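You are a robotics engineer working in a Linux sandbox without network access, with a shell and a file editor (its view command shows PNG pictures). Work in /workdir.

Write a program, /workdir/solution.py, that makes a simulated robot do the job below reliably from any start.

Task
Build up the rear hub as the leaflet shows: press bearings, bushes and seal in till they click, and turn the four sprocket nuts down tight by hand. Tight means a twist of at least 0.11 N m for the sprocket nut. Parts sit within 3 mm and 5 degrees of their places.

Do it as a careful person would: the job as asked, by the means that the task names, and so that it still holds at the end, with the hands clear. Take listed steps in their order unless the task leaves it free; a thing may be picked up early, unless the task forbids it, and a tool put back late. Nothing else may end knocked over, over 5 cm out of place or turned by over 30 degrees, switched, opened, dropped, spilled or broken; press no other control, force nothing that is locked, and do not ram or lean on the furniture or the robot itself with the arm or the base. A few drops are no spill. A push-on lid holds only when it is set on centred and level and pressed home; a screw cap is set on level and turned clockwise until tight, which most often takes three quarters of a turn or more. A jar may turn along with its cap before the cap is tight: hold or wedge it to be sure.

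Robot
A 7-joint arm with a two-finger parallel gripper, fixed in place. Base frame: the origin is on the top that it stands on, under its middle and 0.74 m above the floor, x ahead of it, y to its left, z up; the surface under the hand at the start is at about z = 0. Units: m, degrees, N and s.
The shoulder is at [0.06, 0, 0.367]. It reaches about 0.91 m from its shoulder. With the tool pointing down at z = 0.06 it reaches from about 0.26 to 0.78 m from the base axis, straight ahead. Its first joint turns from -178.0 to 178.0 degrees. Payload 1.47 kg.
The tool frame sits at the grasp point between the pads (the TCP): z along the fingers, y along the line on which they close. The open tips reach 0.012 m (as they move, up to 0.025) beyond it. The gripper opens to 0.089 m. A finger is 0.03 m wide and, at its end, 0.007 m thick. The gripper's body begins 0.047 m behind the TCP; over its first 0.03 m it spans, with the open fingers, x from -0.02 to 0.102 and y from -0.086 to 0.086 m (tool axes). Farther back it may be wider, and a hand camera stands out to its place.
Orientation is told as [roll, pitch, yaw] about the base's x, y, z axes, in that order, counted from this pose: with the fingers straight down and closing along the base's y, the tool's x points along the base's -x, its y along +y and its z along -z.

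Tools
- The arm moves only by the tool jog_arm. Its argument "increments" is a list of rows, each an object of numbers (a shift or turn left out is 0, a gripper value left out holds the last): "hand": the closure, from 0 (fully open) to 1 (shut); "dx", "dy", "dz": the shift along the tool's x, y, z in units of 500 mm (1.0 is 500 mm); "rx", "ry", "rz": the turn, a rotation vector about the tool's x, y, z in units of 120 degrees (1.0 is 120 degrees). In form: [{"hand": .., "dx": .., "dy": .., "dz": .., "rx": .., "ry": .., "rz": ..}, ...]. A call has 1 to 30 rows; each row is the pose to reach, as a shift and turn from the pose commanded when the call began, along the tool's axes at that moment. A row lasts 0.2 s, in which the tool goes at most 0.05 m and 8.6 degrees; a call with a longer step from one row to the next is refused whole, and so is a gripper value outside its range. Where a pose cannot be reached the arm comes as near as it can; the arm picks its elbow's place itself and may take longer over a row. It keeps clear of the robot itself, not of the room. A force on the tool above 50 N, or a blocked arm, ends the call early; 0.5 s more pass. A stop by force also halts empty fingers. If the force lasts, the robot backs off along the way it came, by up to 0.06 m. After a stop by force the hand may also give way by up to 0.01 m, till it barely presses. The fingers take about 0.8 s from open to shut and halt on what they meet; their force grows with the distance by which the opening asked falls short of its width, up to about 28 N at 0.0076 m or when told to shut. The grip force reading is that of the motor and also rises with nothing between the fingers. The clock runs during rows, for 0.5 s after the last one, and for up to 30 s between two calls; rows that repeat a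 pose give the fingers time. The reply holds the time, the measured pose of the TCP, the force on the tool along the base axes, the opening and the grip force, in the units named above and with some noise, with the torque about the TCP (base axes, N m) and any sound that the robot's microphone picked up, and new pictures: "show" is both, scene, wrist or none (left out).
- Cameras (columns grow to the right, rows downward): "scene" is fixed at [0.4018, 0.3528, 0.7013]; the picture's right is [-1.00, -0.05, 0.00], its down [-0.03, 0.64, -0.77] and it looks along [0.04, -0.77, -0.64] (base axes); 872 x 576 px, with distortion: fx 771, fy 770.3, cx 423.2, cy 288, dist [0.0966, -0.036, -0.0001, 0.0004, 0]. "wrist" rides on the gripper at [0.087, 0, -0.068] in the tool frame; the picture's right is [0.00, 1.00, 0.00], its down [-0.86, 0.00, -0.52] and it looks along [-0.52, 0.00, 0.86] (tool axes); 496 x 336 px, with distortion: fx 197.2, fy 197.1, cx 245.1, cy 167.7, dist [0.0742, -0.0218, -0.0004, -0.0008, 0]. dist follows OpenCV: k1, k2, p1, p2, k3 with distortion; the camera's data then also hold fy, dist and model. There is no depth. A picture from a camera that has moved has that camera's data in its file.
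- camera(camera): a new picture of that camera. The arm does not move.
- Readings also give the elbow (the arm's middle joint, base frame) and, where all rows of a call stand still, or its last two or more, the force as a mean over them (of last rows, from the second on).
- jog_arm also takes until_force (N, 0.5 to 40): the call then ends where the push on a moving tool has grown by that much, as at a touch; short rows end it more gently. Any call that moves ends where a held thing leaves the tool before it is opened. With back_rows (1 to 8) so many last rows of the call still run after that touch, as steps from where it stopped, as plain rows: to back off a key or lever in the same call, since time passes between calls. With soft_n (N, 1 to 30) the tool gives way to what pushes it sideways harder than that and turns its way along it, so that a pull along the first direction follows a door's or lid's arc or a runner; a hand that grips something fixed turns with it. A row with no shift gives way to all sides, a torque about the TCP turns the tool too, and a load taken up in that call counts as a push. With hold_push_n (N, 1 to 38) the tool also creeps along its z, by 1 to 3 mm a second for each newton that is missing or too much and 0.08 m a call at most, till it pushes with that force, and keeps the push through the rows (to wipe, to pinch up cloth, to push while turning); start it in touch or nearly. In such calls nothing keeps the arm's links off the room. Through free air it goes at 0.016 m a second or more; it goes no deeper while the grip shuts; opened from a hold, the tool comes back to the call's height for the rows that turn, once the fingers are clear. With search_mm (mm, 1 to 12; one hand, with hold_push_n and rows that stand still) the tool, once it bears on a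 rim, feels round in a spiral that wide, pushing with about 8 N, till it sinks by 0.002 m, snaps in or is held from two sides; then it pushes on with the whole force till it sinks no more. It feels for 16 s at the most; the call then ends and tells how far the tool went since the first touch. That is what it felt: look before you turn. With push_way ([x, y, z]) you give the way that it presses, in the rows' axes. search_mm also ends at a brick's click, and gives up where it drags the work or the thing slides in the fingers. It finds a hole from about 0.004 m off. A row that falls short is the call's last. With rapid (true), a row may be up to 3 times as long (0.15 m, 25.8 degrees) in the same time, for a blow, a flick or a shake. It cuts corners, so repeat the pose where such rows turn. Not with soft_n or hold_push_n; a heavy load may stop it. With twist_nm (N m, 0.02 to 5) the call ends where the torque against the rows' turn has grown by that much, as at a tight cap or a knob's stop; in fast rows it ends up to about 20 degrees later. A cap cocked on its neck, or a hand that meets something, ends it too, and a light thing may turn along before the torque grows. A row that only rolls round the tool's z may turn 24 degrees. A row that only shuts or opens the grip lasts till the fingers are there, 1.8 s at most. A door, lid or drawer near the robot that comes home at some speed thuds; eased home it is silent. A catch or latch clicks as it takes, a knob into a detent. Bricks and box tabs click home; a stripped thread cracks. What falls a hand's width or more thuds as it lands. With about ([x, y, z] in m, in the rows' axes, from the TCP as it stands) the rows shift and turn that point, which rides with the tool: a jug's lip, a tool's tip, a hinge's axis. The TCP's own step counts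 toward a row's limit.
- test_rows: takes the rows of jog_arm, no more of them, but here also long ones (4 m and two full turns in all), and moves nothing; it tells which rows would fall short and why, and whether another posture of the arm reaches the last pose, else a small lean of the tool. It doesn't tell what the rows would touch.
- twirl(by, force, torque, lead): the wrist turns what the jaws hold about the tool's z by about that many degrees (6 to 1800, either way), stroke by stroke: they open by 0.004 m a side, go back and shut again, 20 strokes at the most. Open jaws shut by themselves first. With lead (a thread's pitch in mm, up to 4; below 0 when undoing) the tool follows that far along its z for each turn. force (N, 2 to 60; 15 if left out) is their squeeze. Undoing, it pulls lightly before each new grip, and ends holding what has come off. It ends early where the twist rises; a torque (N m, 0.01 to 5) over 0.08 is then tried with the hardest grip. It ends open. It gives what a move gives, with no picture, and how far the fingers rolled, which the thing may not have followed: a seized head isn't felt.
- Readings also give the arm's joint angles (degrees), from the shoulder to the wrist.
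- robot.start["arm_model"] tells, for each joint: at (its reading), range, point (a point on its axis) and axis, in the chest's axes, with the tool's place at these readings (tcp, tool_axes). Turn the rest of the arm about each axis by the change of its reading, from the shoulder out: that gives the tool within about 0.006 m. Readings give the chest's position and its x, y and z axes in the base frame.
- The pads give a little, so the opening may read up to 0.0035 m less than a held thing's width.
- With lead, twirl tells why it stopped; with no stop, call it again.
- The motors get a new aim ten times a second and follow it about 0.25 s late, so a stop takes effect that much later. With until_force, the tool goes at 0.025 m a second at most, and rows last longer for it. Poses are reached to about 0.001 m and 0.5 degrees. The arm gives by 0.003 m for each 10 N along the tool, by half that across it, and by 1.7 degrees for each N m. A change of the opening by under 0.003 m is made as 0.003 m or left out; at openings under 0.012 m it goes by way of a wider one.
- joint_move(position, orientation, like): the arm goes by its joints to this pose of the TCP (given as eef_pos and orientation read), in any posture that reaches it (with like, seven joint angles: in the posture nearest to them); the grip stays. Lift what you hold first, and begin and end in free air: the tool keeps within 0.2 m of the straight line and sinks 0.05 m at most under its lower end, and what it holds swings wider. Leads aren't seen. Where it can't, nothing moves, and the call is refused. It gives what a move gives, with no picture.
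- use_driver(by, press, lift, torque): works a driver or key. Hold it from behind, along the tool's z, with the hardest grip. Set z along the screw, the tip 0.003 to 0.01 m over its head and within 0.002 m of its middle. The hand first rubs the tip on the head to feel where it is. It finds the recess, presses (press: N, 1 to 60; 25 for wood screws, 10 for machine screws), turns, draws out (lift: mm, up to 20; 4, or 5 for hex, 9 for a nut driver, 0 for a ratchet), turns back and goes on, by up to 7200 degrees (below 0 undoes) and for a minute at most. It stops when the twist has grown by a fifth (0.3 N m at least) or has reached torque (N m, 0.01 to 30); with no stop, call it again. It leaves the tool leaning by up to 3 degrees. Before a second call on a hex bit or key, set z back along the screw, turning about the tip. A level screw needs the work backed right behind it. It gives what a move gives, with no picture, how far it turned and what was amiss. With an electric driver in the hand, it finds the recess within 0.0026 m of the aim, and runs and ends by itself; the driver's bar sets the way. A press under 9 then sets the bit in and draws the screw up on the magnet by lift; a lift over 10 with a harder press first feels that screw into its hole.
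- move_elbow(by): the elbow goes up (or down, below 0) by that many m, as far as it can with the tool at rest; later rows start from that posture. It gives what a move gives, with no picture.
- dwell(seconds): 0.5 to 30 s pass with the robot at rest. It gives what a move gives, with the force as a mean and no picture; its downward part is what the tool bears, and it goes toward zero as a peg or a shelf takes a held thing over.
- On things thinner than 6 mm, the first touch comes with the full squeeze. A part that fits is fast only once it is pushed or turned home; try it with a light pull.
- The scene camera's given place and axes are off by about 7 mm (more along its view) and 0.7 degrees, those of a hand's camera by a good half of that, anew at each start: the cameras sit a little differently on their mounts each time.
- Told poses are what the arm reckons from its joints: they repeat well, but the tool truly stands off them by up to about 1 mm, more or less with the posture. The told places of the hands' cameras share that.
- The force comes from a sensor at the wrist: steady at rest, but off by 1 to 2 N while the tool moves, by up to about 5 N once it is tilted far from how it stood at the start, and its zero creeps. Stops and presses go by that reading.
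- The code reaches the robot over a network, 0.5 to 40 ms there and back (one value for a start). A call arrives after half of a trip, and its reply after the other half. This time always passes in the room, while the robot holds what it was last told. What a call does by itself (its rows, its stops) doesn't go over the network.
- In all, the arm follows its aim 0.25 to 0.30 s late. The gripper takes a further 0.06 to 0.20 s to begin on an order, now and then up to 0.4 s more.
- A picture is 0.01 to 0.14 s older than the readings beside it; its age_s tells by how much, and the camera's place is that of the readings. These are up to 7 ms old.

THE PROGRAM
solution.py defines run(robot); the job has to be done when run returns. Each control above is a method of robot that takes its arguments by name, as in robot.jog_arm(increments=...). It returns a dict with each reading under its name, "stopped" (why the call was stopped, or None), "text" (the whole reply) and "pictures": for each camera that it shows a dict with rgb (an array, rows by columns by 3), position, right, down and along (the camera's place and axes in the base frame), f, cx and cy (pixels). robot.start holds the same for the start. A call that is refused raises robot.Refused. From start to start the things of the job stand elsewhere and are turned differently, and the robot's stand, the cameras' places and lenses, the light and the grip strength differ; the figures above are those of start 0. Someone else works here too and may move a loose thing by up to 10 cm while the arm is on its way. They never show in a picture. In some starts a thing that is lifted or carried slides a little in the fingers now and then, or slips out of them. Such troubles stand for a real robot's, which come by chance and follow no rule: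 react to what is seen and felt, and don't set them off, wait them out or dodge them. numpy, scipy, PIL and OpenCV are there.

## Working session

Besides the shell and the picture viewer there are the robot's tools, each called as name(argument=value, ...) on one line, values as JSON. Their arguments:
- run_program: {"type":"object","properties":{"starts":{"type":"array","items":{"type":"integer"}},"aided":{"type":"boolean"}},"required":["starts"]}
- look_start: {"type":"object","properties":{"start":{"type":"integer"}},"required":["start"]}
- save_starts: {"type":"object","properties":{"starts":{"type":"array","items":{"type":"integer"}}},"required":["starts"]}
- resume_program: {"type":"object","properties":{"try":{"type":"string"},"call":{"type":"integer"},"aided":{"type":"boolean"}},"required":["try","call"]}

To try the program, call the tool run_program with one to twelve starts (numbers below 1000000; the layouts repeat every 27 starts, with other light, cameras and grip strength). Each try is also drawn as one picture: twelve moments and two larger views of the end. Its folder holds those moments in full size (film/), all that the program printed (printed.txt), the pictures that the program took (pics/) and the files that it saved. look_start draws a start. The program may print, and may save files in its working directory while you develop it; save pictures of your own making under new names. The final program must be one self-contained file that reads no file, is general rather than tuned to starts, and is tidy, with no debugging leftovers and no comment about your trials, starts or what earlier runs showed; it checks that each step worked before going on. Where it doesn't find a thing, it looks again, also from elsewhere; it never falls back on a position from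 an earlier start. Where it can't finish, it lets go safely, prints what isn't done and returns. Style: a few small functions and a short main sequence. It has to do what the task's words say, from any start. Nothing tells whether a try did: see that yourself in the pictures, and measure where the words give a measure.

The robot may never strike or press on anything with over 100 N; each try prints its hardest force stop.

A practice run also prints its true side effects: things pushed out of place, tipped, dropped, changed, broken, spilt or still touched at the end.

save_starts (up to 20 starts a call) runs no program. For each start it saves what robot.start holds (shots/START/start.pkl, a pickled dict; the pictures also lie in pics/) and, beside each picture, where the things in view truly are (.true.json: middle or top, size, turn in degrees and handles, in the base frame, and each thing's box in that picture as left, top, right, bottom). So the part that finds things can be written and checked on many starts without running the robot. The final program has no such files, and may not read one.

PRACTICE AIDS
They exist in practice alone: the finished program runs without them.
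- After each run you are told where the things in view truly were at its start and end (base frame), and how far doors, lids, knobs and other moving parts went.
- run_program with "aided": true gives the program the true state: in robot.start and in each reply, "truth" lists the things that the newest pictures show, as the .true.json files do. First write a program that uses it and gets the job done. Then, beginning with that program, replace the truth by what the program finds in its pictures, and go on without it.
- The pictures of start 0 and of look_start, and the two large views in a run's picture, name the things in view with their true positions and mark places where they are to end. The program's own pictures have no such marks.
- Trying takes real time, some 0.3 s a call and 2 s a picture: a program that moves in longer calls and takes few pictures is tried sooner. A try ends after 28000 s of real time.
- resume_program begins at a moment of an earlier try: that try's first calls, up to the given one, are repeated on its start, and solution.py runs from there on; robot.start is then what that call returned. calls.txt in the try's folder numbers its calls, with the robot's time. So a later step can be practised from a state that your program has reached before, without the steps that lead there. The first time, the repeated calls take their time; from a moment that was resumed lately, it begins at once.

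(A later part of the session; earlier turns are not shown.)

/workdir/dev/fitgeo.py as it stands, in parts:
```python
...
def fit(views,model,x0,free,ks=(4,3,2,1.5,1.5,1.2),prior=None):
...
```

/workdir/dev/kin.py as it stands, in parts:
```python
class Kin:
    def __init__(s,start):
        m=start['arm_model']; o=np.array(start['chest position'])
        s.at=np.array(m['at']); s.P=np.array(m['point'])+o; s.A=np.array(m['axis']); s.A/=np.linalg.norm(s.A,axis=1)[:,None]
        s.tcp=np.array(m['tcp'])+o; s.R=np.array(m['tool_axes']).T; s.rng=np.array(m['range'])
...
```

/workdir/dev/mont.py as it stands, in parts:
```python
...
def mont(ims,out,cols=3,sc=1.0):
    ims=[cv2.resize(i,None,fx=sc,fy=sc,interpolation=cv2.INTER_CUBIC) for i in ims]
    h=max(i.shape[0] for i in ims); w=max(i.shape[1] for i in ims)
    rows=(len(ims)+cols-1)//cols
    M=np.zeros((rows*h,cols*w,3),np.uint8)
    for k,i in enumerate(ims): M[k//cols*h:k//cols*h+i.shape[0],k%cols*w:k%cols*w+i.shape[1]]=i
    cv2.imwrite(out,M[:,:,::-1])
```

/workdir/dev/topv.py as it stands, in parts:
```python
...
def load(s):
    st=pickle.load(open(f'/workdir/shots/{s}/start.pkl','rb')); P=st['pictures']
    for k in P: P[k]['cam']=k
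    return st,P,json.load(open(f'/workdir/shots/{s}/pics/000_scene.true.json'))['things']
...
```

```bash
cd /workdir; cat dev/fitgeo.py dev/topv.py dev/mont.py dev/ex3.py
```

```text
import sys; sys.path.insert(0,'/workdir/dev')
from base import *
from mont import mont
from scipy.optimize import least_squares
from scipy.ndimage import map_coordinates
def campose(s,cal):
    C=np.c_[s['right'],s['down'],s['along']]
    u,_,vt=np.linalg.svd(C); C=u@vt
    if s['cam']!='wrist': return s['position'],C
    return s['position']+C@cal[:3]*1e-3, C@Rot.from_rotvec(cal[3:6],degrees=True).as_matrix()
def proj(s,cal,P):
    c,C=campose(s,cal); X=(P-c)@C; x=X[...,0]/X[...,2]; y=X[...,1]/X[...,2]
    k1,k2,p1,p2,k3=s['dist']; r=x*x+y*y; g=1+r*(k1+r*k2)
    return np.stack([s['cx']+s['f']*(x*g+2*p1*x*y+p2*(r+2*x*x)), s['cy']+s['fy']*(y*g+p1*(r+2*y*y)+2*p2*x*y)],-1)
def circ(c,r,n=60):
    t=np.linspace(0,2*np.pi,n,endpoint=False); return np.asarray(c)+r*np.c_[np.cos(t),np.sin(t),0*t]
def edges(s,uv,k):
    T=np.roll(uv,-1,0)-np.roll(uv,1,0); N=np.c_[T[:,1],-T[:,0]]; N/=np.linalg.norm(N,axis=1)[:,None]
    d=np.arange(-k-0.5,k+0.51,0.25); Q=uv[:,None]+d[None,:,None]*N[:,None]
    im=s['rgb'].astype(float)
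    V=np.stack([map_coordinates(im[...,c],[Q[...,1],Q[...,0]],order=3,mode='nearest') for c in range(3)],-1)
    G=np.linalg.norm(V[:,4:]-V[:,:-4],axis=2); d=d[2:-2]
    i=G.argmax(1); ok=(i>0)&(i<len(d)-1)&(G.max(1)>6)
    i=np.clip(i,1,len(d)-2); a,b,c=[G[np.arange(len(i)),i+j] for j in(-1,0,1)]
    e=d[i]+0.25*0.5*(a-c)/(a-2*b+c-1e-9)
    dark=V.max(2).min(1)<22
    return uv+e[:,None]*N,N,ok&~dark
def fit(views,model,x0,free,ks=(4,3,2,1.5,1.5,1.2),prior=None):
    x=dict(x0)
    def un(v): y=dict(x); y.update(zip(free,v)); return y
    def cal(y): return np.array([y[k] for k in 'c0 c1 c2 c3 c4 c5'.split()])
    for k in ks:
        obs=[(s,j,edges(s,proj(s,cal(x),c),k)) for s in views for j,c in enumerate(model(x))]
        def res(v):
            y=un(v); M=model(y); cl=cal(y)
            return np.concatenate([(((proj(s,cl,M[j])-E)*N).sum(1))[ok] for s,j,(E,N,ok) in obs]+[[(y[n]-m)/sd for n,(m,sd) in (prior or {}).items()]])
        r=least_squares(res,[x[n] for n in free],loss='cauchy',f_scale=0.4); x=un(r.x)
    print('med',np.median(abs(r.fun)),len(r.fun),{n:round(x[n],2) for n in free}); return x,cal(x)
def draw(s,cal,curves,sc=3):
    im=cv2.resize(s['rgb'],None,fx=sc,fy=sc,interpolation=cv2.INTER_CUBIC)
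    for c in curves:
        for u in proj(s,cal,c): cv2.circle(im,tuple(np.round((u+.5)*sc-.5).astype(int)),1,(255,0,0),-1)
    return im
def ring4(y,R,z,r,n=24,off=45):
    return [circ([y['x']+R*np.cos(t),y['y']+R*np.sin(t),z],r,n)*1e-3 for t in np.radians(y['a']+off+90*np.arange(4))]
def hubm(y):
    c=lambda z,r,n=60: circ([y['x'],y['y'],y[z]],y[r],n)*1e-3
    return [c('zf','rf',90),c('zb','rbo'),c('zb','rbi'),c('zt','rro',90),c('zt','rri',90)]+ring4(y,y['Rp'],y['zp'],y['rpo'])+ring4(y,y['Rp'],y['zp'],y['rpi'])
def carm(y):
    c=lambda z,r,n=60: circ([y['x'],y['y'],y[z]],y[r],n)*1e-3
    return [c('zf','rf',90),c('zb','rbo'),c('zb','rbi')]+ring4(y,y['Rs'],y['zs'],y['rs'],12)
def sprm(y):
    return [circ([y['x'],y['y'],y['z']],y['r'])*1e-3]+ring4(y,y['Rs'],y['z'],y['rs'],12)
if __name__=='__main__':
    S=pickle.load(open('/workdir/runs/004_start9/shots.pkl','rb'))
    C=dict(c0=0,c1=0,c2=0,c3=0,c4=0,c5=0); cn=list(C)
    x=dict(C,x=404,y=-281,a=39,zf=69,rf=78,zb=93,rbo=24,rbi=20.3,zt=93,rro=61,rri=57.5,Rp=41,zp=93,rpo=16.5,rpi=13.2)
    V=[S[i] for i in (0,2,3,4,5)]
    x,cal=fit(V,hubm,x,cn,ks=(6,5,4,3,3,2))
    x,cal=fit(V,hubm,x,[k for k in x if k not in('rf',)],ks=(3,2,2,1.5,1.2))
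    ims=[draw(s,cal,hubm(x))[114:894,345:1125] for s in V[1:3]]
    y=dict(x,x=566,y=-452,a=-45,zf=48,rf=64,zb=60,rbo=28,rbi=24,Rs=52,zs=67,rs=4.5)
    V=[S[i] for i in (6,7,8,9)]
    y,cal=fit(V,carm,y,'x y a zf rf zb rbo rbi Rs zs rs'.split(),ks=(4,3,3,2,2,1.5))
    ims+=[draw(s,cal,carm(y))[114:894,345:1125] for s in V[:2]]
    y=dict(x,x=241,y=-162,a=-45,z=38,r=29,Rs=52,rs=5.3)
    y,cal=fit([S[i] for i in (10,11,12,13)],sprm,y,'x y a z r Rs rs'.split())
    mont(ims,'/workdir/v/a.png',2,0.8)
from fitgeo import *
import json
def load(s):
    st=pickle.load(open(f'/workdir/shots/{s}/start.pkl','rb')); P=st['pictures']
    for k in P: P[k]['cam']=k
    return st,P,json.load(open(f'/workdir/shots/{s}/pics/000_scene.true.json'))['things']
def top(s,cal,x0,x1,y0,y1,z,res=0.001):
    X,Y=np.meshgrid(np.arange(x0,x1,res),np.arange(y1,y0,-res))
    uv=proj(s,cal,np.stack([X,Y,0*X+z],-1)).astype(np.float32)
    return cv2.remap(s['rgb'],uv[...,0],uv[...,1],cv2.INTER_CUBIC)
if __name__=='__main__':
    ims=[]
    for k in (1,2,3,6,18,19,20,21,29,30,31,32):
        st,P,T=load(k)
        im=top(P['scene'],None,-0.2,0.25,-0.22,0.22,0.1,0.00125)
        im=(255*(im/255.)**0.55).astype(np.uint8)
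        for g in np.arange(-0.2,0.25,0.1):
            cv2.line(im,(int((g+0.2)/.00125),0),(int((g+0.2)/.00125),400),(255,0,0),1)
            cv2.line(im,(0,int((0.22-g)/.00125)),(400,int((0.22-g)/.00125)),(255,0,0),1)
        cv2.putText(im,str(k),(5,20),0,0.7,(255,255,0),2)
        ims.append(im)
    mont(ims,'/workdir/v/a.png',4)
import sys,pickle,cv2,numpy as np
def mont(ims,out,cols=3,sc=1.0):
    ims=[cv2.resize(i,None,fx=sc,fy=sc,interpolation=cv2.INTER_CUBIC) for i in ims]
    h=max(i.shape[0] for i in ims); w=max(i.shape[1] for i in ims)
    rows=(len(ims)+cols-1)//cols
    M=np.zeros((rows*h,cols*w,3),np.uint8)
    for k,i in enumerate(ims): M[k//cols*h:k//cols*h+i.shape[0],k%cols*w:k%cols*w+i.shape[1]]=i
    cv2.imwrite(out,M[:,:,::-1])
import time
def ok(a,p,R):
    q=a.k.ik(p,R)
    return q if q is not None and 32<q[3]<166 and abs(q[2])<35 and abs(q[4])<100 else None
def goto(a,p,R,q):
    try: a.jmove(p,R,q)
    except a.r.Refused as e: print('refused',p,q); return False
    if abs(a.q-q).max()>30: print('posture',q.round(),a.q)
    return True
def look(a,c,dist,tag,tilts=(31,20,40,10,50,0,60,-10),dx=0,zmin=0.13):
    for t in tilts:
        p,R=view(a,c,azim(c)+dx,t,dist); q=ok(a,p,R)
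        if q is not None and p[2]>zmin and goto(a,p,R,q): return a.shot(tag=tag)
    print('no view',tag,c)
def look2(a,c,tag,side):
    r=c-[0.06,0,0]; r[2]=0; r/=np.linalg.norm(r)
    for back in (0,0.04,0.08,0.12):
      for t in (0,15,31,45):
        for dx in ((70,-70,40,-40,0) if side else (0,)):
            p,R=view(a,c+r*back*(1 if np.hypot(c[0]-.06,c[1])<0.45 else -1)+side*(dx==0)*0.07*np.cross(Z,r),azim(c)+dx,t,0.19); q=ok(a,p,R)
            if q is not None and p[2]>0.09 and goto(a,p,R,q): return a.shot(tag=tag)
    print('no view',tag,c)
def run(robot):
    t0=time.time()
    a=Arm(robot); S=robot.start; a.k=Kin(S)
    C=lambda n,i=0: np.array(things(S,n)[i]['centre'])
    try:
        pass
        pass
        car,spr=C('sprocket carrier'),C('gold'); u=(car-spr)*[1,1,0]; u/=np.linalg.norm(u); v=np.cross(Z,u); o=((car+spr)/2-0.06*v)*[1,1,0]
        hub=np.r_[C('hub')[:2],0.093]
        look(a,hub,0.23,'hub',(0,)); look(a,hub,0.16,'hub',(0,),110); look(a,hub,0.16,'hub',(0,),-110)
        for s in (-0.27,-0.09,0.09,0.27): look(a,o+s*u-0.12*v,0.27,'survey')
        look(a,np.r_[car[:2],0.05],0.19,'carrier',(0,10,20,31),zmin=0.11); look(a,np.r_[spr[:2],0.038],0.21,'sprocket',(0,10,20,31),zmin=0.11)
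        odd=[t for t in S['truth'] if t['size'][0]<0.1]
        odd.sort(key=lambda t:-(t['tilt']>0)-(t['foot_top_z'][0]<0.01)-np.random.rand())
        for t in odd[:5]:
            c=np.array(t['centre']); look2(a,c,'near '+t['name'],0)
            if t['tilt']>0: look2(a,c,'near '+t['name'],1)
        print('total',time.time()-t0,a.o['time'])
    finally:
        for s in a.shots: s['all']=S['truth']
        a.save()
```

View /workdir/start0/pics/000_scene.png

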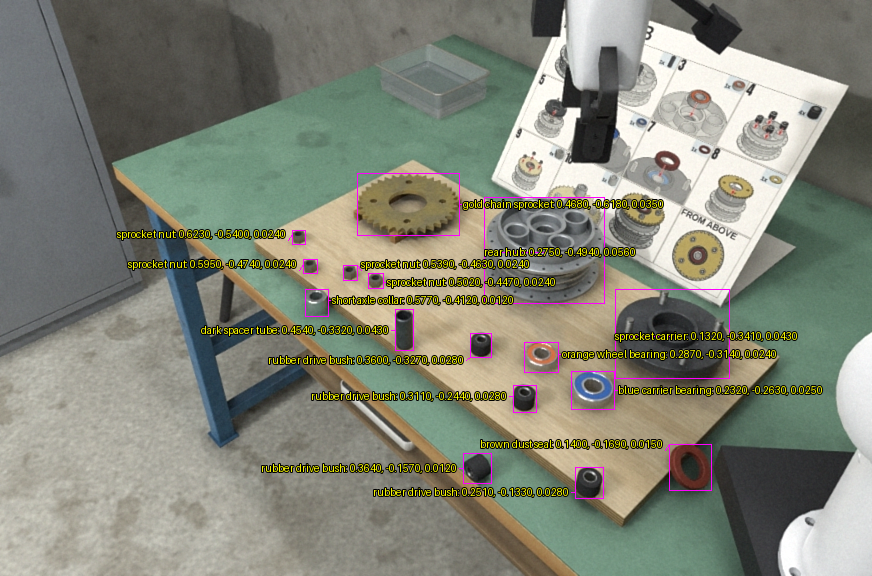

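```bash
cd /workdir/dev; cat > /tmp/a.py <<'E'
import sys; sys.path.insert(0,'/workdir/dev')
from topv import *
ims=[]
for k in range(1,10):
    st,P,T=load(k); im=P['scene']['rgb'].copy(); cv2.putText(im,str(k),(5,40),0,1.4,(255,255,0),3); ims.append(im)
mont(ims,'/workdir/v/a.png',3,0.7)
S=pickle.load(open('/workdir/runs/011_start0/shots.pkl','rb'))
print([s['tag'] for s in S])
mont([s['rgb'] for s in S[:16]],'/workdir/v/b.png',4,1.0)
st,P,T=load(0)
for t in T: print(t)
print(st.keys()); print(st['arm_model'])
E
python /tmp/a.py
```

```text
['hub', 'hub', 'hub', 'survey', 'survey', 'survey', 'survey', 'carrier', 'sprocket', 'near rubber drive bush', 'near rubber drive bush', 'near brown dust seal', 'near brown dust seal', 'near short axle collar', 'near rubber drive bush', 'near sprocket nut']
{'name': 'rear hub', 'centre': [0.275, -0.494, 0.056], 'size': [0.156, 0.156, 0.075], 'yaw': -112.0, 'tilt': 0, 'foot_top_z': [0.018, 0.093], 'box': [484, 197, 604, 303]}
{'name': 'dark spacer tube', 'centre': [0.454, -0.332, 0.043], 'size': [0.022, 0.022, 0.05], 'yaw': 173.0, 'tilt': 0, 'foot_top_z': [0.018, 0.068], 'box': [395, 309, 413, 350]}
{'name': 'sprocket carrier', 'centre': [0.132, -0.341, 0.043], 'size': [0.128, 0.128, 0.049], 'yaw': 137.0, 'tilt': 0, 'foot_top_z': [0.018, 0.067], 'box': [615, 289, 729, 378]}
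{'name': 'short axle collar', 'centre': [0.577, -0.412, 0.012], 'size': [0.028, 0.028, 0.024], 'yaw': 92.0, 'tilt': 0, 'foot_top_z': [0.0, 0.024], 'box': [305, 289, 328, 316]}
{'name': 'gold chain sprocket', 'centre': [0.468, -0.618, 0.035], 'size': [0.151, 0.151, 0.006], 'yaw': 137.0, 'tilt': 0, 'foot_top_z': [0.032, 0.038], 'box': [357, 173, 459, 235]}
{'name': 'orange wheel bearing', 'centre': [0.287, -0.314, 0.024], 'size': [0.04, 0.039, 0.012], 'yaw': 137.0, 'tilt': 0, 'foot_top_z': [0.018, 0.03], 'box': [524, 342, 558, 372]}
{'name': 'rubber drive bush', 'centre': [0.36, -0.327, 0.028], 'size': [0.025, 0.024, 0.02], 'yaw': -84.0, 'tilt': 0, 'foot_top_z': [0.018, 0.038], 'box': [470, 333, 491, 357]}
{'name': 'rubber drive bush', 'centre': [0.311, -0.244, 0.028], 'size': [0.025, 0.024, 0.02], 'yaw': 137.0, 'tilt': 0, 'foot_top_z': [0.018, 0.038], 'box': [513, 385, 536, 412]}
{'name': 'rubber drive bush', 'centre': [0.364, -0.157, 0.012], 'size': [0.025, 0.024, 0.02], 'yaw': 127.0, 'tilt': 90, 'foot_top_z': [0.0, 0.024], 'box': [463, 453, 491, 483]}
{'name': 'rubber drive bush', 'centre': [0.251, -0.133, 0.028], 'size': [0.025, 0.024, 0.02], 'yaw': 62.0, 'tilt': 0, 'foot_top_z': [0.018, 0.038], 'box': [575, 467, 603, 498]}
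{'name': 'blue carrier bearing', 'centre': [0.232, -0.263, 0.025], 'size': [0.047, 0.046, 0.014], 'yaw': 137.0, 'tilt': 0, 'foot_top_z': [0.018, 0.032], 'box': [571, 371, 614, 409]}
{'name': 'brown dust seal', 'centre': [0.14, -0.169, 0.015], 'size': [0.047, 0.046, 0.008], 'yaw': 94.0, 'tilt': 33, 'foot_top_z': [-0.006, 0.037], 'box': [669, 444, 711, 490]}
{'name': 'sprocket nut', 'centre': [0.623, -0.54, 0.024], 'size': [0.017, 0.02, 0.011], 'yaw': 137.0, 'tilt': 0, 'foot_top_z': [0.018, 0.029], 'box': [292, 230, 305, 244]}
{'name': 'sprocket nut', 'centre': [0.595, -0.474, 0.024], 'size': [0.017, 0.02, 0.011], 'yaw': -40.0, 'tilt': 0, 'foot_top_z': [0.018, 0.029], 'box': [303, 259, 317, 273]}
{'name': 'sprocket nut', 'centre': [0.539, -0.463, 0.024], 'size': [0.017, 0.02, 0.011], 'yaw': 137.0, 'tilt': 0, 'foot_top_z': [0.018, 0.029], 'box': [343, 265, 357, 280]}
{'name': 'sprocket nut', 'centre': [0.502, -0.447, 0.024], 'size': [0.017, 0.02, 0.011], 'yaw': 94.0, 'tilt': 0, 'foot_top_z': [0.018, 0.029], 'box': [368, 273, 383, 288]}
dict_keys(['stopped', 'text', 'time', 'eef_pos', 'orientation', 'force', 'moment', 'width', 'finger_force', 'joint angles', 'elbow', 'chest position', 'chest axes', 'pictures', 'arm_model'])
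{'at': [-56.66, -23.3, 4.58, 133.95, 1.91, 69.3, 126.81], 'range': [[-175.0, 175.0], [-116.0, 118.0], [-175.0, 175.0], [-3.0, 181.0], [-175.0, 175.0], [-95.0, 178.0], [-175.0, 175.0]], 'point': [[0.06, 0.0, 0.0], [0.06, 0.0, 0.0], [-0.0037, 0.0968, 0.2691], [0.0262, 0.059, 0.2898], [0.237, -0.2177, 0.2412], [0.237, -0.2177, 0.2412], [0.2825, -0.2785, 0.1442]], 'axis': [[0.0, 0.0, 1.0], [0.8354, 0.5496, 0.0], [-0.2174, 0.3304, 0.9185], [0.7924, 0.6091, -0.0316], [0.5612, -0.7484, -0.3536], [0.8, 0.6001, -0.0004], [-0.0004, -0.0002, -1.0]], 'slides': [False, False, False, False, False, False, False], 'tcp': [0.2825, -0.2785, -0.0056], 'tool_axes': [[-1.0, -0.0011, 0.0004], [-0.0011, 1.0, -0.0002], [-0.0004, -0.0002, -1.0]]}
```

View /workdir/v/a.png

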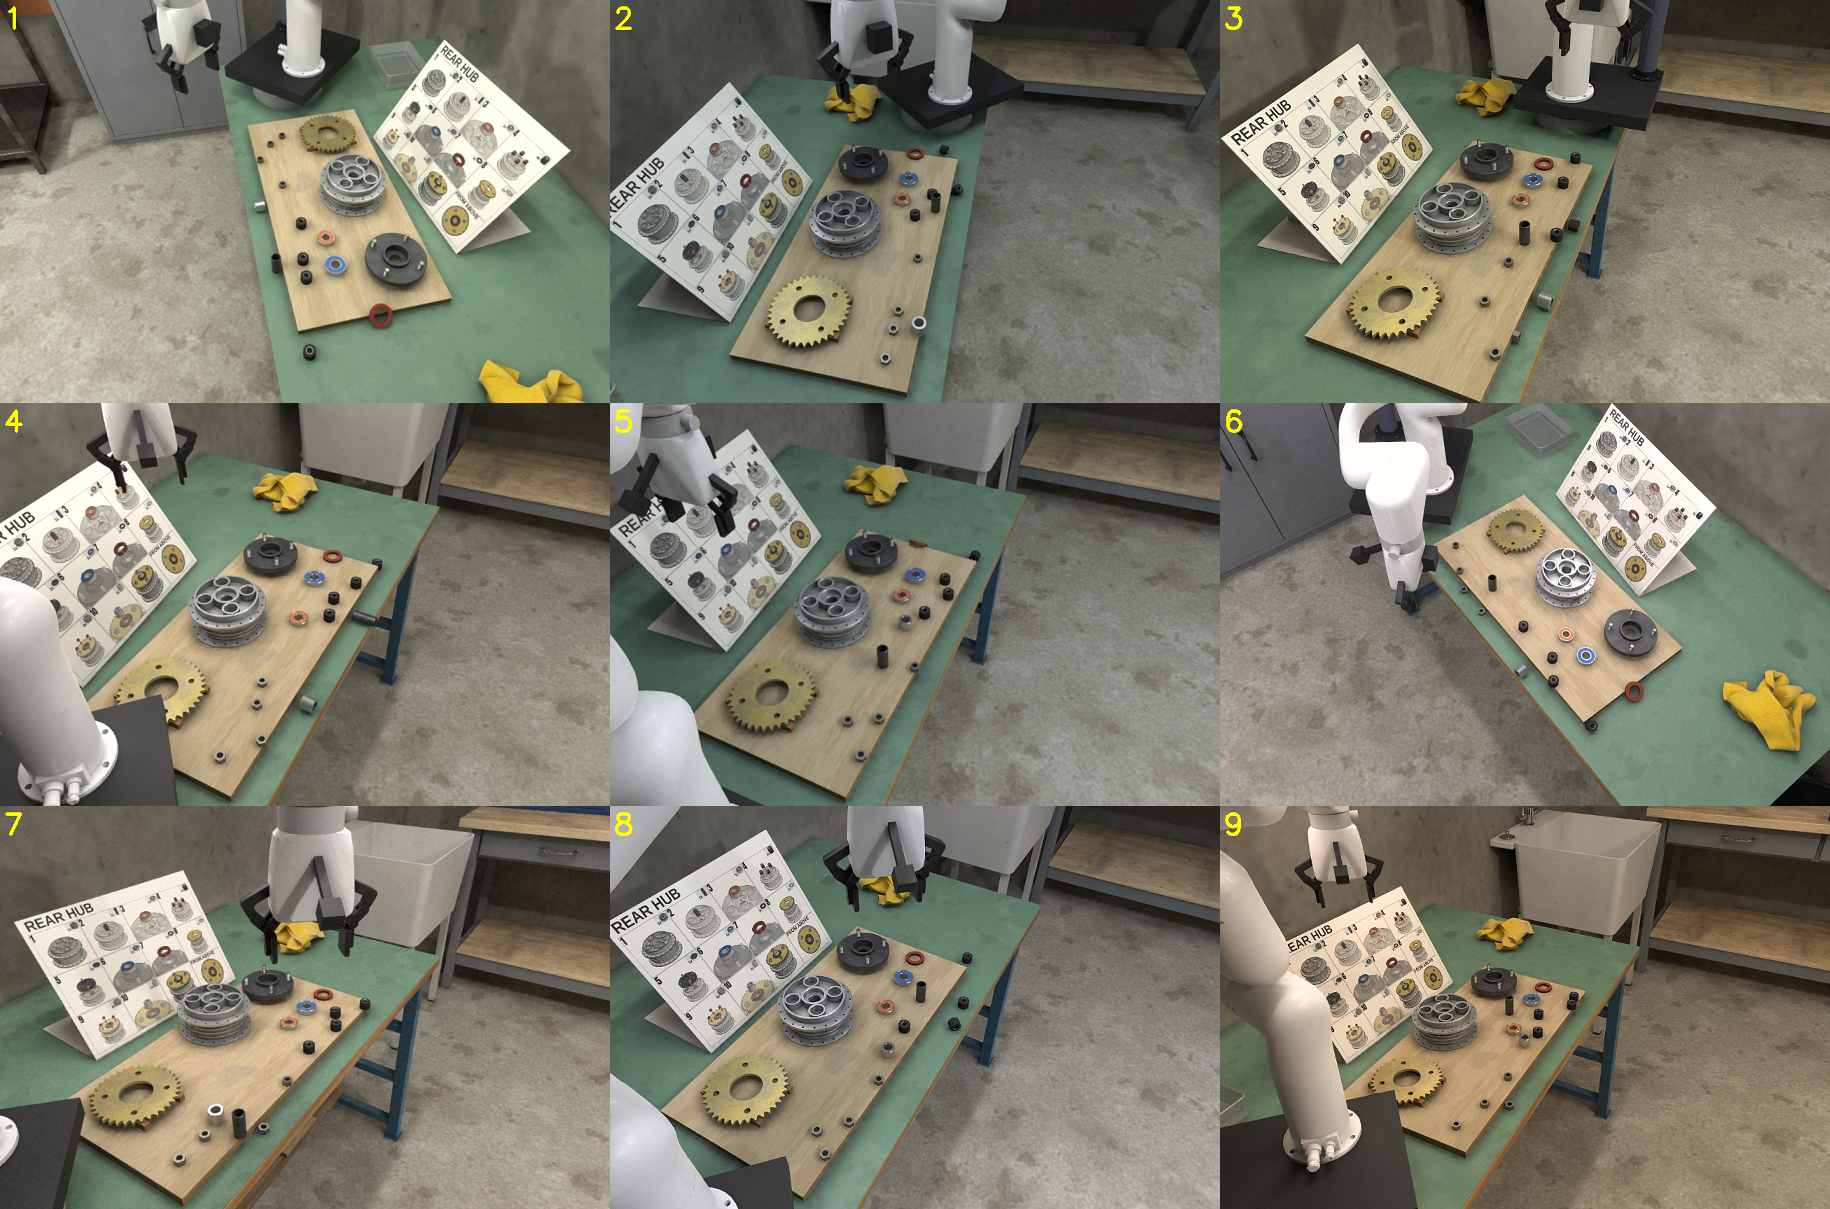

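View /workdir/v/b.png

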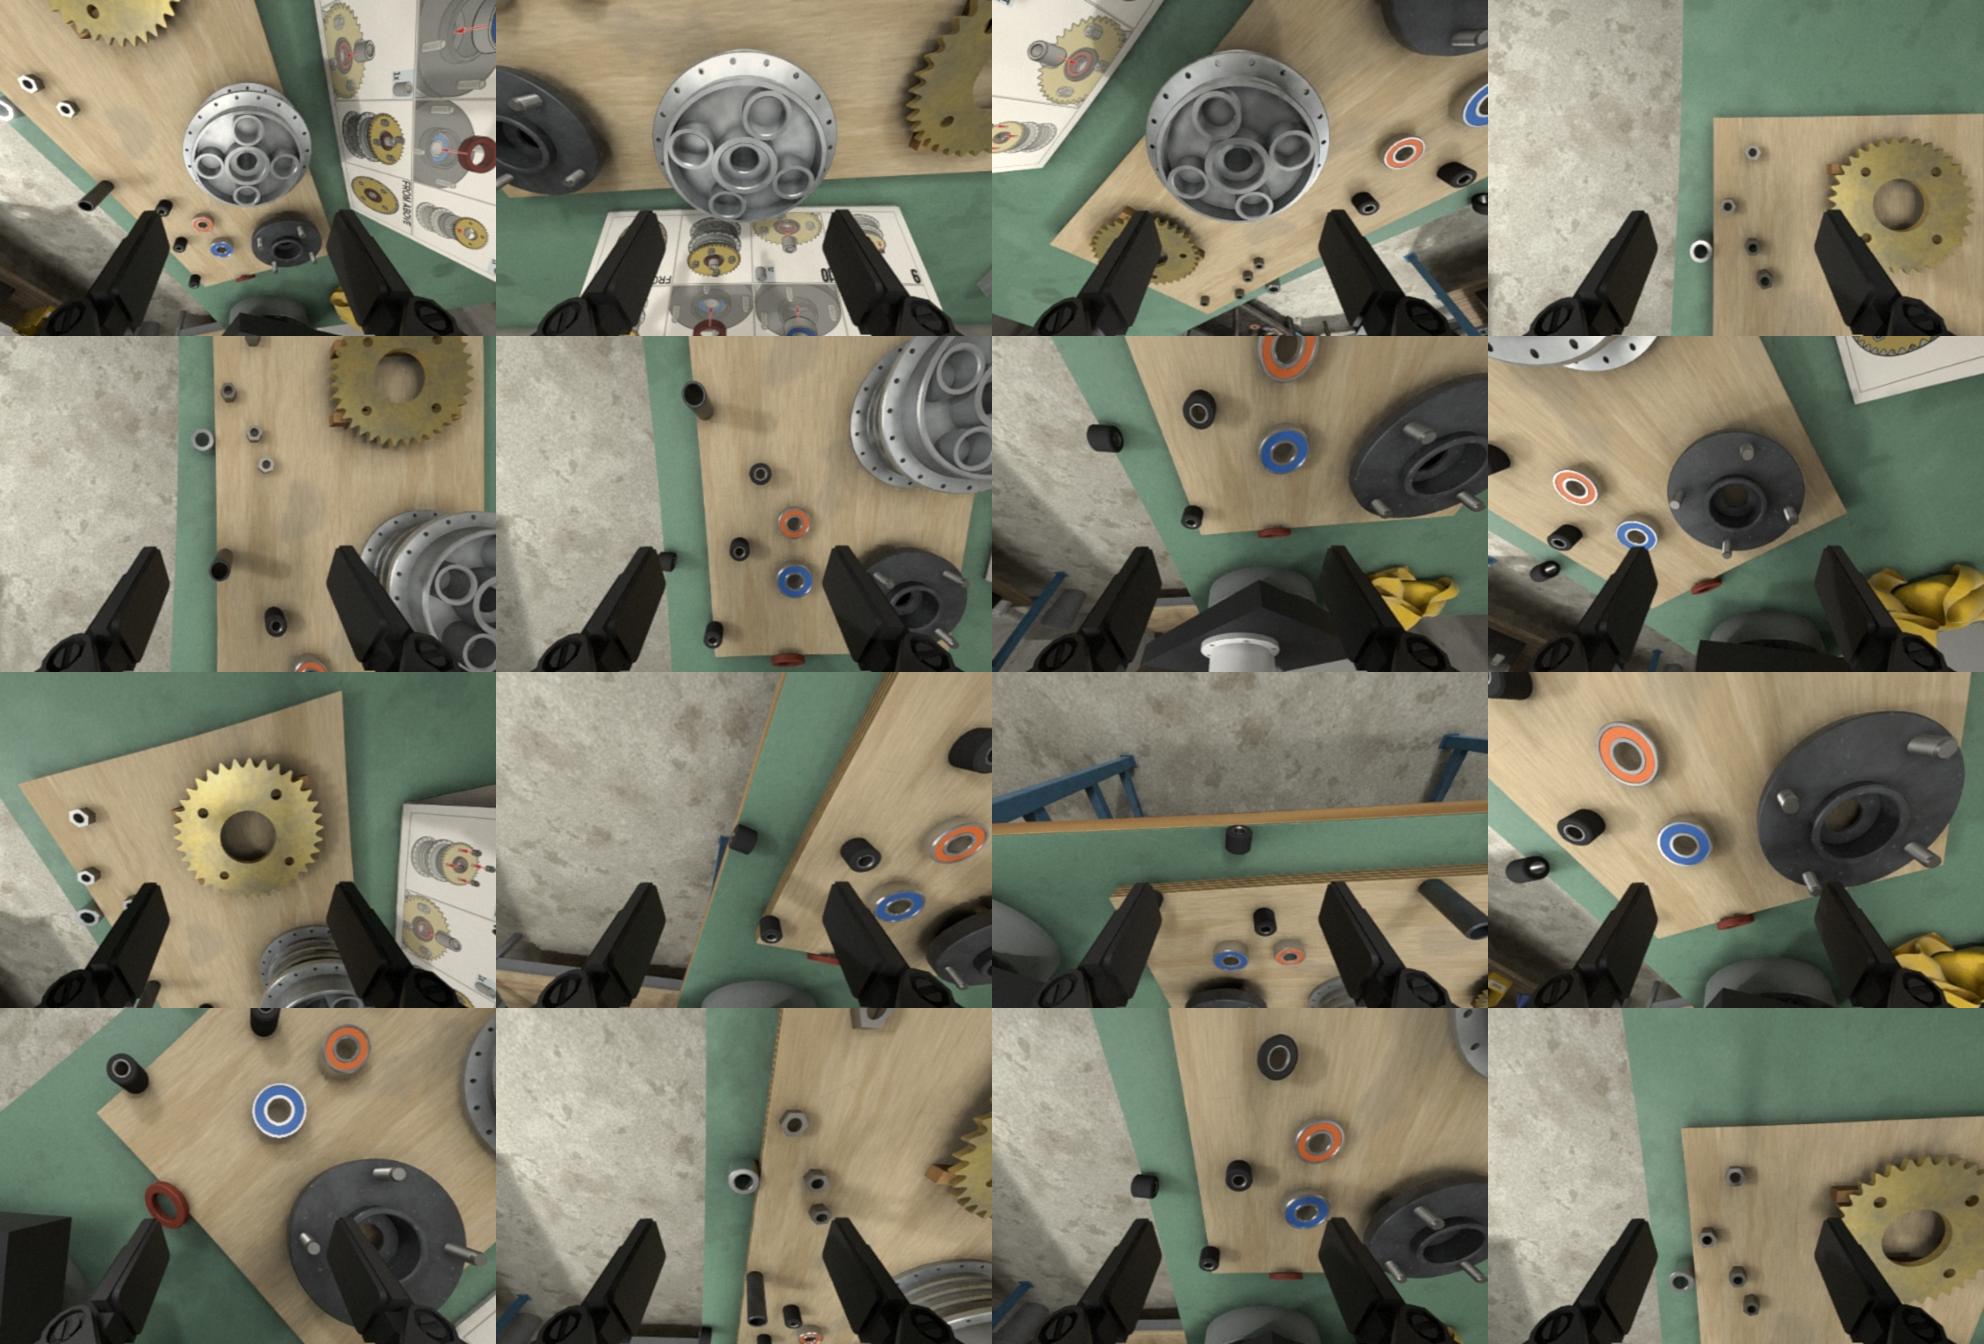

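```bash
cd /workdir; cat dev/ex5.py; sed -n 1,60p dev/ex4.py; tail -30 runs/010_start9/printed.txt | cut -c1-420
```

```text
def pick(a,c,ztip,w,xd=None,h=1,tag=''):
    xd=azim(c) if xd is None else xd
    a.grip(H(w+0.02)); p=np.r_[c[:2],ztip+tip(w)]
    go(a,p+0.03*Z,down(xd),0.15); a.shot(tag=tag+' pre'); a.move(p,until_force=6); a.grip(h,2); say(a,'grip '+tag)
    a.move(a.p+0.05*Z,hold=3); print('  load',a.o['force'],a.o['moment'],a.o['width']); a.shot(tag=tag+' held')
def put(a,c,ztip,w,xd=None,f=8,tag='',pre=0.02):
    xd=azim(c) if xd is None else xd
    p=np.r_[c[:2],ztip+tip(w)]
    go(a,p+pre*Z,down(xd),0.21); a.shot(tag=tag+' over'); a.move(p,until_force=f,step=0.004); say(a,'put %s tip %.4f'%(tag,a.p[2]-tip(w)))
    a.grip(H(w+0.012),2); a.move(a.p+0.03*Z)
def press(a,c,z,w=0,f=35):
    a.grip(H(w),2); p=np.r_[c[:2],z+tip(w)]; a.shot(tag='prepress')
    a.move(p-0.02*Z,until_force=3,step=0.004); say(a,' touch tip %.4f'%(a.p[2]-tip(w)))
    for f in (35,):
        a.move(a.p-0.03*Z,until_force=f,step=0.003); say(a,' press %d tip %.4f'%(f,a.p[2]-tip(w)))
    a.move(a.p+0.04*Z); a.grip(0.3); a.shot(tag='pressed')


def ins(a,c,ztouch,w,xd,tag,f=10):
    p=np.r_[c[:2],ztouch+tip(w)]
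    go(a,p+0.012*Z,down(xd),0.19); a.shot(tag=tag+' over'); a.move(p+0.002*Z)
    a.take(a.r.jog_arm(increments=[{}]*2,hold_push_n=f,search_mm=3)); say(a,'search %s tip %.4f'%(tag,a.p[2]-tip(w)))
def rel(a,w): a.grip(H(w+0.008),2); say(a,' rel'); a.move(a.p+0.025*Z)
def run(robot):
    a=Arm(robot); S=robot.start; a.k=Kin(S)
    try:
        hub=np.array([0.4043,-0.2812,0.093]); hy=39.1; xd=hy-90
        
        pick(a,np.array([0.464,-0.526,0]),0.026,0.047,xd=xd,tag='blue'); ins(a,hub,0.128,0.047,xd,'blue'); rel(a,.047); press(a,hub,0.105); tr(a,'blue')
        c=np.array([0.519,-0.581,0.022]); R=down(azim(c),20); a.grip(H(0.06)); p=c-R@[-0.015+0.005,0,tip(0.047)]-0.001*Z
        go(a,p+0.03*Z,R,0.12); a.move(p,until_force=5); a.grip(1,2); say(a,'seal tilt grip'); a.move(a.p+0.04*Z); a.shot(tag='seal tilt')
        d=np.array([0.39,-0.5,0.022]); R2=down(azim(d),20); p2=d+R2@R.T@(p-c)
        go(a,p2+0.01*Z,R2,0.12); a.move(p2-0.004*Z,until_force=3,step=0.004); a.grip(H(0.06),2); a.move(a.p+0.03*Z)
        c=np.array(tr(a,'seal')[0]['centre']); p=np.r_[c[:2],0.022+tip(0.047)]; a.move(p+0.02*Z,down(azim(c))); a.move(p)
        for w in (0.046,0.043,0.04,0): a.grip(H(w),2); say(a,'seal grip %.3f'%w)
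        a.move(a.p+0.04*Z); a.shot(tag='seal held')
        ins(a,hub,0.124,0.047,xd,'seal'); rel(a,.047); press(a,hub,0.115,0.02); tr(a,'seal')
        u=rot(Z,-45)@[1,0,0]; c=np.array([0.2412,-0.1622,0])+0.0503*u
        pick(a,c,0.032,0.05,xd=-135,tag='sprocket')
        u=rot(Z,xd)@[1,0,0]; ins(a,hub+0.0503*u,0.128,0.05,xd-90,'sprocket',8); rel(a,.05); a.shot(tag='spr on'); tr(a,'gold')
        pick(a,np.array([0.19,-0.374,0]),0.0235,0.017,xd=1-90,tag='nut')
        c=hub+0.052*rot(Z,hy+45+180)@[1,0,0]; ins(a,c,0.1335,0.017,xd,'nut',4); tr(a,'nut',c)
        for k in range(3):
            a.take(a.r.twirl(by=720,torque=0.15,lead=1.5)); say(a,'twirl tip %.4f'%(a.p[2]-tip(.017))); print(a.o['text'].split('chest axes')[1][40:],a.q); tr(a,'nut',c)
    finally: a.save()
def pick(a,c,ztip,w,xd=None,h=1,tag=''):
    xd=azim(c) if xd is None else xd
    a.grip(H(w+0.02)); p=np.r_[c[:2],ztip+tip(w)]
    go(a,p+0.03*Z,down(xd),0.15); a.shot(tag=tag+' pre'); a.move(p,until_force=6); a.grip(h,2); say(a,'grip '+tag)
    a.move(a.p+0.05*Z,hold=3); print('  load',a.o['force'],a.o['moment'],a.o['width']); a.shot(tag=tag+' held')
def put(a,c,ztip,w,xd=None,f=8,tag='',pre=0.02):
    xd=azim(c) if xd is None else xd
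    p=np.r_[c[:2],ztip+tip(w)]
    go(a,p+pre*Z,down(xd),0.21); a.shot(tag=tag+' over'); a.move(p,until_force=f,step=0.004); say(a,'put %s tip %.4f'%(tag,a.p[2]-tip(w)))
    a.grip(H(w+0.012),2); a.move(a.p+0.03*Z)
def press(a,c,z,w=0,f=35):
    a.grip(H(w),2); p=np.r_[c[:2],z+tip(w)]; a.shot(tag='prepress')
    a.move(p-0.02*Z,until_force=3,step=0.004); say(a,' touch tip %.4f'%(a.p[2]-tip(w)))
    for f in (12,22,35):
        a.move(a.p-0.03*Z,until_force=f,step=0.003); say(a,' press %d tip %.4f'%(f,a.p[2]-tip(w)))
    a.move(a.p+0.04*Z); a.grip(0.3); a.shot(tag='pressed')

def run(robot):
    a=Arm(robot); S=robot.start; a.k=Kin(S)
    try:
        hub=np.array([0.4043,-0.2812,0.093]); hy=39.1
        c=np.array([0.438,-0.638,0.028]); R=down(azim(c),25)
        a.grip(H(0.045)); p=c*[1,1,0]+0.022*Z-R@[-0.015+0.008,0,tip(0.025)]+0.003*Z
        go(a,p+0.03*Z,R,0.13); a.shot(tag='tilt pre'); a.move(p,until_force=6); a.grip(1,2); say(a,'tilt grip'); a.move(a.p+0.04*Z); a.shot(tag='tilt held')
        d=np.array([0.32,-0.49,0.028]); R2=down(azim(d),25); p2=d+R2@R.T@(p-c)
        go(a,p2+0.01*Z,R2,0.13); a.move(p2-0.004*Z,until_force=3,step=0.004); say(a,'staged'); a.grip(H(0.045),2); a.move(a.p+0.04*Z)
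        d=np.array(tr(a,'bush',d)[0]['centre'])
        t=np.radians(hy+45+270); c=hub+0.043*np.array([np.cos(t),np.sin(t),0])
        pick(a,d,0.028,0.025,tag='bush'); put(a,c,0.094,0.025,tag='bush'); press(a,c,0.093)
        pick(a,np.array([0.5662,-0.452,0]),0.047,0.056,xd=-45,tag='carrier')
        go(a,np.r_[hub[:2],0.3],down(hy-90),0.17); a.shot('scene',tag='carrier up')
        put(a,hub,0.1,0.056,xd=hy-90,f=20,tag='carrier',pre=0.04); z=tr(a,'sprocket carrier')[0]['centre'][2]-0.043
        pick(a,np.array([0.464,-0.526,0]),0.026,0.047,xd=hy-90,tag='blue'); put(a,hub,0.057+z,0.047,xd=hy-90,tag='blue'); press(a,hub,0.05+z); tr(a,'blue')
        pick(a,np.array([0.519,-0.581,0]),0.0225,0.047,h=H(0.044),tag='seal') if 0 else None
    finally: a.save()
seal grip 0.000 [0.3903, -0.5016, 0.0462] F [1.3, -1.1, 2.6] M [-0.05, 0.06, -0.01] w 0.0329 25.9 t 294.6  
search seal tip 0.1198 [0.4036, -0.2816, 0.1428] F [0.7, 0.4, 1.0] M [0.02, 0.03, -0.01] w 0.0465 28.1 t 308.3 row 2: it sank and bears again, or the tool went since the first touch: [-0.0006, -0.0002, 0.0002]
 rel [0.4036, -0.2816, 0.1428] F [0.0, 0.0, 0.1] M [0.0, 0.01, 0.0] w 0.0552 0.1 t 309.5  
 touch tip 0.1221 [0.4039, -0.2819, 0.1471] F [0.4, 0.1, 0.5] M [-0.03, 0.07, -0.01] w 0.0205 0.1 t 313.5 row 7: the force on the tool chang 
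 press 35 tip 0.1206 [0.4043, -0.2812, 0.1456] F [-0.8, 1.4, 2.0] M [0.0, 0.0, 0.01] w 0.02 0.0 t 315.5 row 7: the force on the tool chang heard: snap
   truth [([0.404, -0.281, 0.116], -47.0, 0)]
grip sprocket [0.2772, -0.1974, 0.055] F [-1.0, 1.8, 1.6] M [-0.25, -0.01, -0.06] w 0.0499 27.6 t 326.4  
  load [0.1, 0.3, -6.0] [-0.27, -0.2, 0.0] 0.0497
search sprocket tip 0.1201 [0.4355, -0.3208, 0.1427] F [0.3, 0.7, -3.9] M [-0.23, -0.12, -0.01] w 0.0497 27.3 t 338.3 row 2: it sank and bears again, or the tool went since the first touch: [-0.0015, 0.0006, -0.0075]
 rel [0.4355, -0.3209, 0.1427] F [0.2, 0.2, 0.1] M [-0.04, 0.03, -0.01] w 0.0575 0.1 t 339.6  
   truth [([0.404, -0.281, 0.112], -51.0, 0)]
grip nut [0.1907, -0.3742, 0.048] F [0.6, 0.3, 0.6] M [-0.07, 0.07, -0.01] w 0.0168 27.6 t 348.7  
  load [0.2, 0.1, -0.1] [-0.04, 0.03, -0.01] 0.0168
search nut tip 0.1292 [0.3989, -0.3332, 0.1542] F [0.2, -0.1, 0.9] M [-0.03, 0.09, -0.01] w 0.0168 28.0 t 371.2 row 2: it sank and bears again, or the tool went since the first touch: [-0.0001, 0.0001, -0.0001]
   truth [([0.399, -0.333, 0.13], 39.0, 0)]
twirl tip 0.1259 [0.399, -0.3335, 0.1509] F [0.6, 0.3, 0.2] M [-0.06, 0.09, 0.01] w 0.0265 0.1 t 410.8  fingers rolled: 720.0 | strokes: 5
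0, 0.0, 1.0]]
fingers rolled: 720.0
strokes: 5 [  3.9  26.8 -49.5 125.3  32.3  41.6 163.9]
   truth [([0.399, -0.333, 0.127], 39.0, 0)]
twirl tip 0.1216 [0.3986, -0.3332, 0.1466] F [0.7, 0.0, 0.4] M [-0.01, 0.11, 0.0] w 0.0265 0.2 t 458.5  fingers rolled: 720.0 | strokes: 5
0, 0.0, 1.0]]
fingers rolled: 720.0
strokes: 5 [  5.6  28.1 -51.  125.6  35.   41.2 162.5]
   truth [([0.399, -0.333, 0.124], 38.0, 0)]
twirl tip 0.1201 [0.3987, -0.3334, 0.1451] F [0.5, 0.2, 0.4] M [-0.03, 0.09, -0.01] w 0.0265 0.1 t 506.2  fingers rolled: 720.0 | strokes: 5
0, 0.0, 1.0]]
fingers rolled: 720.0
strokes: 5 [  6.4  28.9 -51.8 125.7  36.3  41.1 162.4]
   truth [([0.399, -0.333, 0.121], 37.0, 0)]
```

```bash
mkdir -p /workdir/src; cd /workdir; cat > /tmp/v1.py <<'E'
import sys; sys.path.insert(0,'/workdir/dev')
from fitgeo import *
import glob
# refit the geometry of hub / carrier / sprocket over several starts
C=dict(c0=0,c1=0,c2=0,c3=0,c4=0,c5=0); cn=list(C)
out=[];oc=[];os_=[]
import io,contextlib
for d in sorted(glob.glob('/workdir/runs/011_start*'))[:8]:
    S=pickle.load(open(d+'/shots.pkl','rb')); T=S[0]['all']
    g=lambda n:[t for t in T if n in t['name']][0]
    h=g('rear hub')
    x=dict(C,x=h['centre'][0]*1e3,y=h['centre'][1]*1e3,a=h['yaw'],zf=72,rf=78,zb=93,rbo=26,rbi=21.2,zt=91,rro=63,rri=60,Rp=43,zp=93,rpo=16.8,rpi=13.6)
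    V=[s for s in S if s['tag']=='hub']
    with contextlib.redirect_stdout(io.StringIO()):
        x,cal=fit(V,hubm,x,cn,ks=(6,4,3,2))
        x,cal=fit(V,hubm,x,[k for k in x if k not in('zb','Rp')],ks=(1.5,1.2))
    print(d[-7:],h['centre'],h['yaw'],{k:round(float(v),1) for k,v in x.items()})
E
time python /tmp/v1.py
```

```text
_start0 [0.275, -0.494, 0.056] -112.0 {'c0': 0.5, 'c1': -2.6, 'c2': 3.6, 'c3': -0.9, 'c4': -0.5, 'c5': 0.4, 'x': 275.8, 'y': -494.5, 'a': -112.4, 'zf': 73.1, 'rf': 77.1, 'zb': 93.0, 'rbo': 26.2, 'rbi': 21.0, 'zt': 90.9, 'rro': 62.9, 'rri': 59.8, 'Rp': 43.0, 'zp': 92.9, 'rpo': 16.9, 'rpi': 13.3}
start10 [0.407, -0.208, 0.056] 63.0 {'c0': -0.5, 'c1': 0.8, 'c2': -6.6, 'c3': 0.2, 'c4': 0.2, 'c5': 0.4, 'x': 407.4, 'y': -207.9, 'a': 63.1, 'zf': 73.5, 'rf': 76.9, 'zb': 93.0, 'rbo': 26.1, 'rbi': 21.1, 'zt': 91.2, 'rro': 62.9, 'rri': 59.8, 'Rp': 43.0, 'zp': 93.0, 'rpo': 16.9, 'rpi': 13.5}
start11 [0.303, 0.385, 0.056] 49.0 {'c0': 1.6, 'c1': 0.7, 'c2': -3.9, 'c3': 0.1, 'c4': 0.3, 'c5': -0.2, 'x': 302.3, 'y': 385.4, 'a': 49.1, 'zf': 73.5, 'rf': 77.0, 'zb': 93.0, 'rbo': 26.1, 'rbi': 21.2, 'zt': 91.1, 'rro': 63.0, 'rri': 59.9, 'Rp': 43.0, 'zp': 93.1, 'rpo': 16.8, 'rpi': 13.6}
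start12 [0.522, 0.04, 0.056] -96.0 {'c0': 1.2, 'c1': 0.5, 'c2': -0.4, 'c3': -0.3, 'c4': -0.2, 'c5': 0.2, 'x': 521.5, 'y': 40.8, 'a': -96.3, 'zf': 73.8, 'rf': 76.8, 'zb': 93.0, 'rbo': 26.1, 'rbi': 21.2, 'zt': 91.2, 'rro': 62.9, 'rri': 59.9, 'Rp': 43.0, 'zp': 93.1, 'rpo': 16.8, 'rpi': 13.6}
start13 [0.388, -0.318, 0.056] 51.0 {'c0': -0.8, 'c1': 2.5, 'c2': 1.9, 'c3': -0.5, 'c4': 0.4, 'c5': -0.4, 'x': 388.4, 'y': -318.6, 'a': 51.5, 'zf': 72.1, 'rf': 77.8, 'zb': 93.0, 'rbo': 26.0, 'rbi': 21.2, 'zt': 91.2, 'rro': 62.8, 'rri': 59.8, 'Rp': 43.0, 'zp': 93.1, 'rpo': 16.8, 'rpi': 13.6}
start17 [0.393, -0.314, 0.056] -45.0 {'c0': 1.2, 'c1': 0.2, 'c2': -11.0, 'c3': -0.0, 'c4': 0.1, 'c5': -0.8, 'x': 393.6, 'y': -314.5, 'a': -44.4, 'zf': 72.3, 'rf': 77.9, 'zb': 93.0, 'rbo': 26.0, 'rbi': 21.2, 'zt': 91.1, 'rro': 62.9, 'rri': 59.9, 'Rp': 43.0, 'zp': 93.1, 'rpo': 16.8, 'rpi': 13.6}
start18 [0.432, -0.335, 0.056] -43.0 {'c0': 2.7, 'c1': -1.3, 'c2': -13.2, 'c3': -0.5, 'c4': 0.1, 'c5': 0.3, 'x': 432.1, 'y': -334.8, 'a': -42.9, 'zf': 73.9, 'rf': 77.0, 'zb': 93.0, 'rbo': 26.1, 'rbi': 21.1, 'zt': 91.2, 'rro': 63.0, 'rri': 59.8, 'Rp': 43.0, 'zp': 93.1, 'rpo': 16.9, 'rpi': 13.5}
start20 [0.483, 0.087, 0.056] -86.0 {'c0': -3.0, 'c1': 3.2, 'c2': 6.3, 'c3': -0.2, 'c4': 0.1, 'c5': -0.0, 'x': 483.8, 'y': 86.8, 'a': -86.3, 'zf': 74.0, 'rf': 76.9, 'zb': 93.0, 'rbo': 26.1, 'rbi': 21.2, 'zt': 91.3, 'rro': 63.0, 'rri': 59.8, 'Rp': 43.0, 'zp': 93.1, 'rpo': 16.9, 'rpi': 13.5}
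real	0m40.760s
user	0m48.381s
sys	0m0.252s
```

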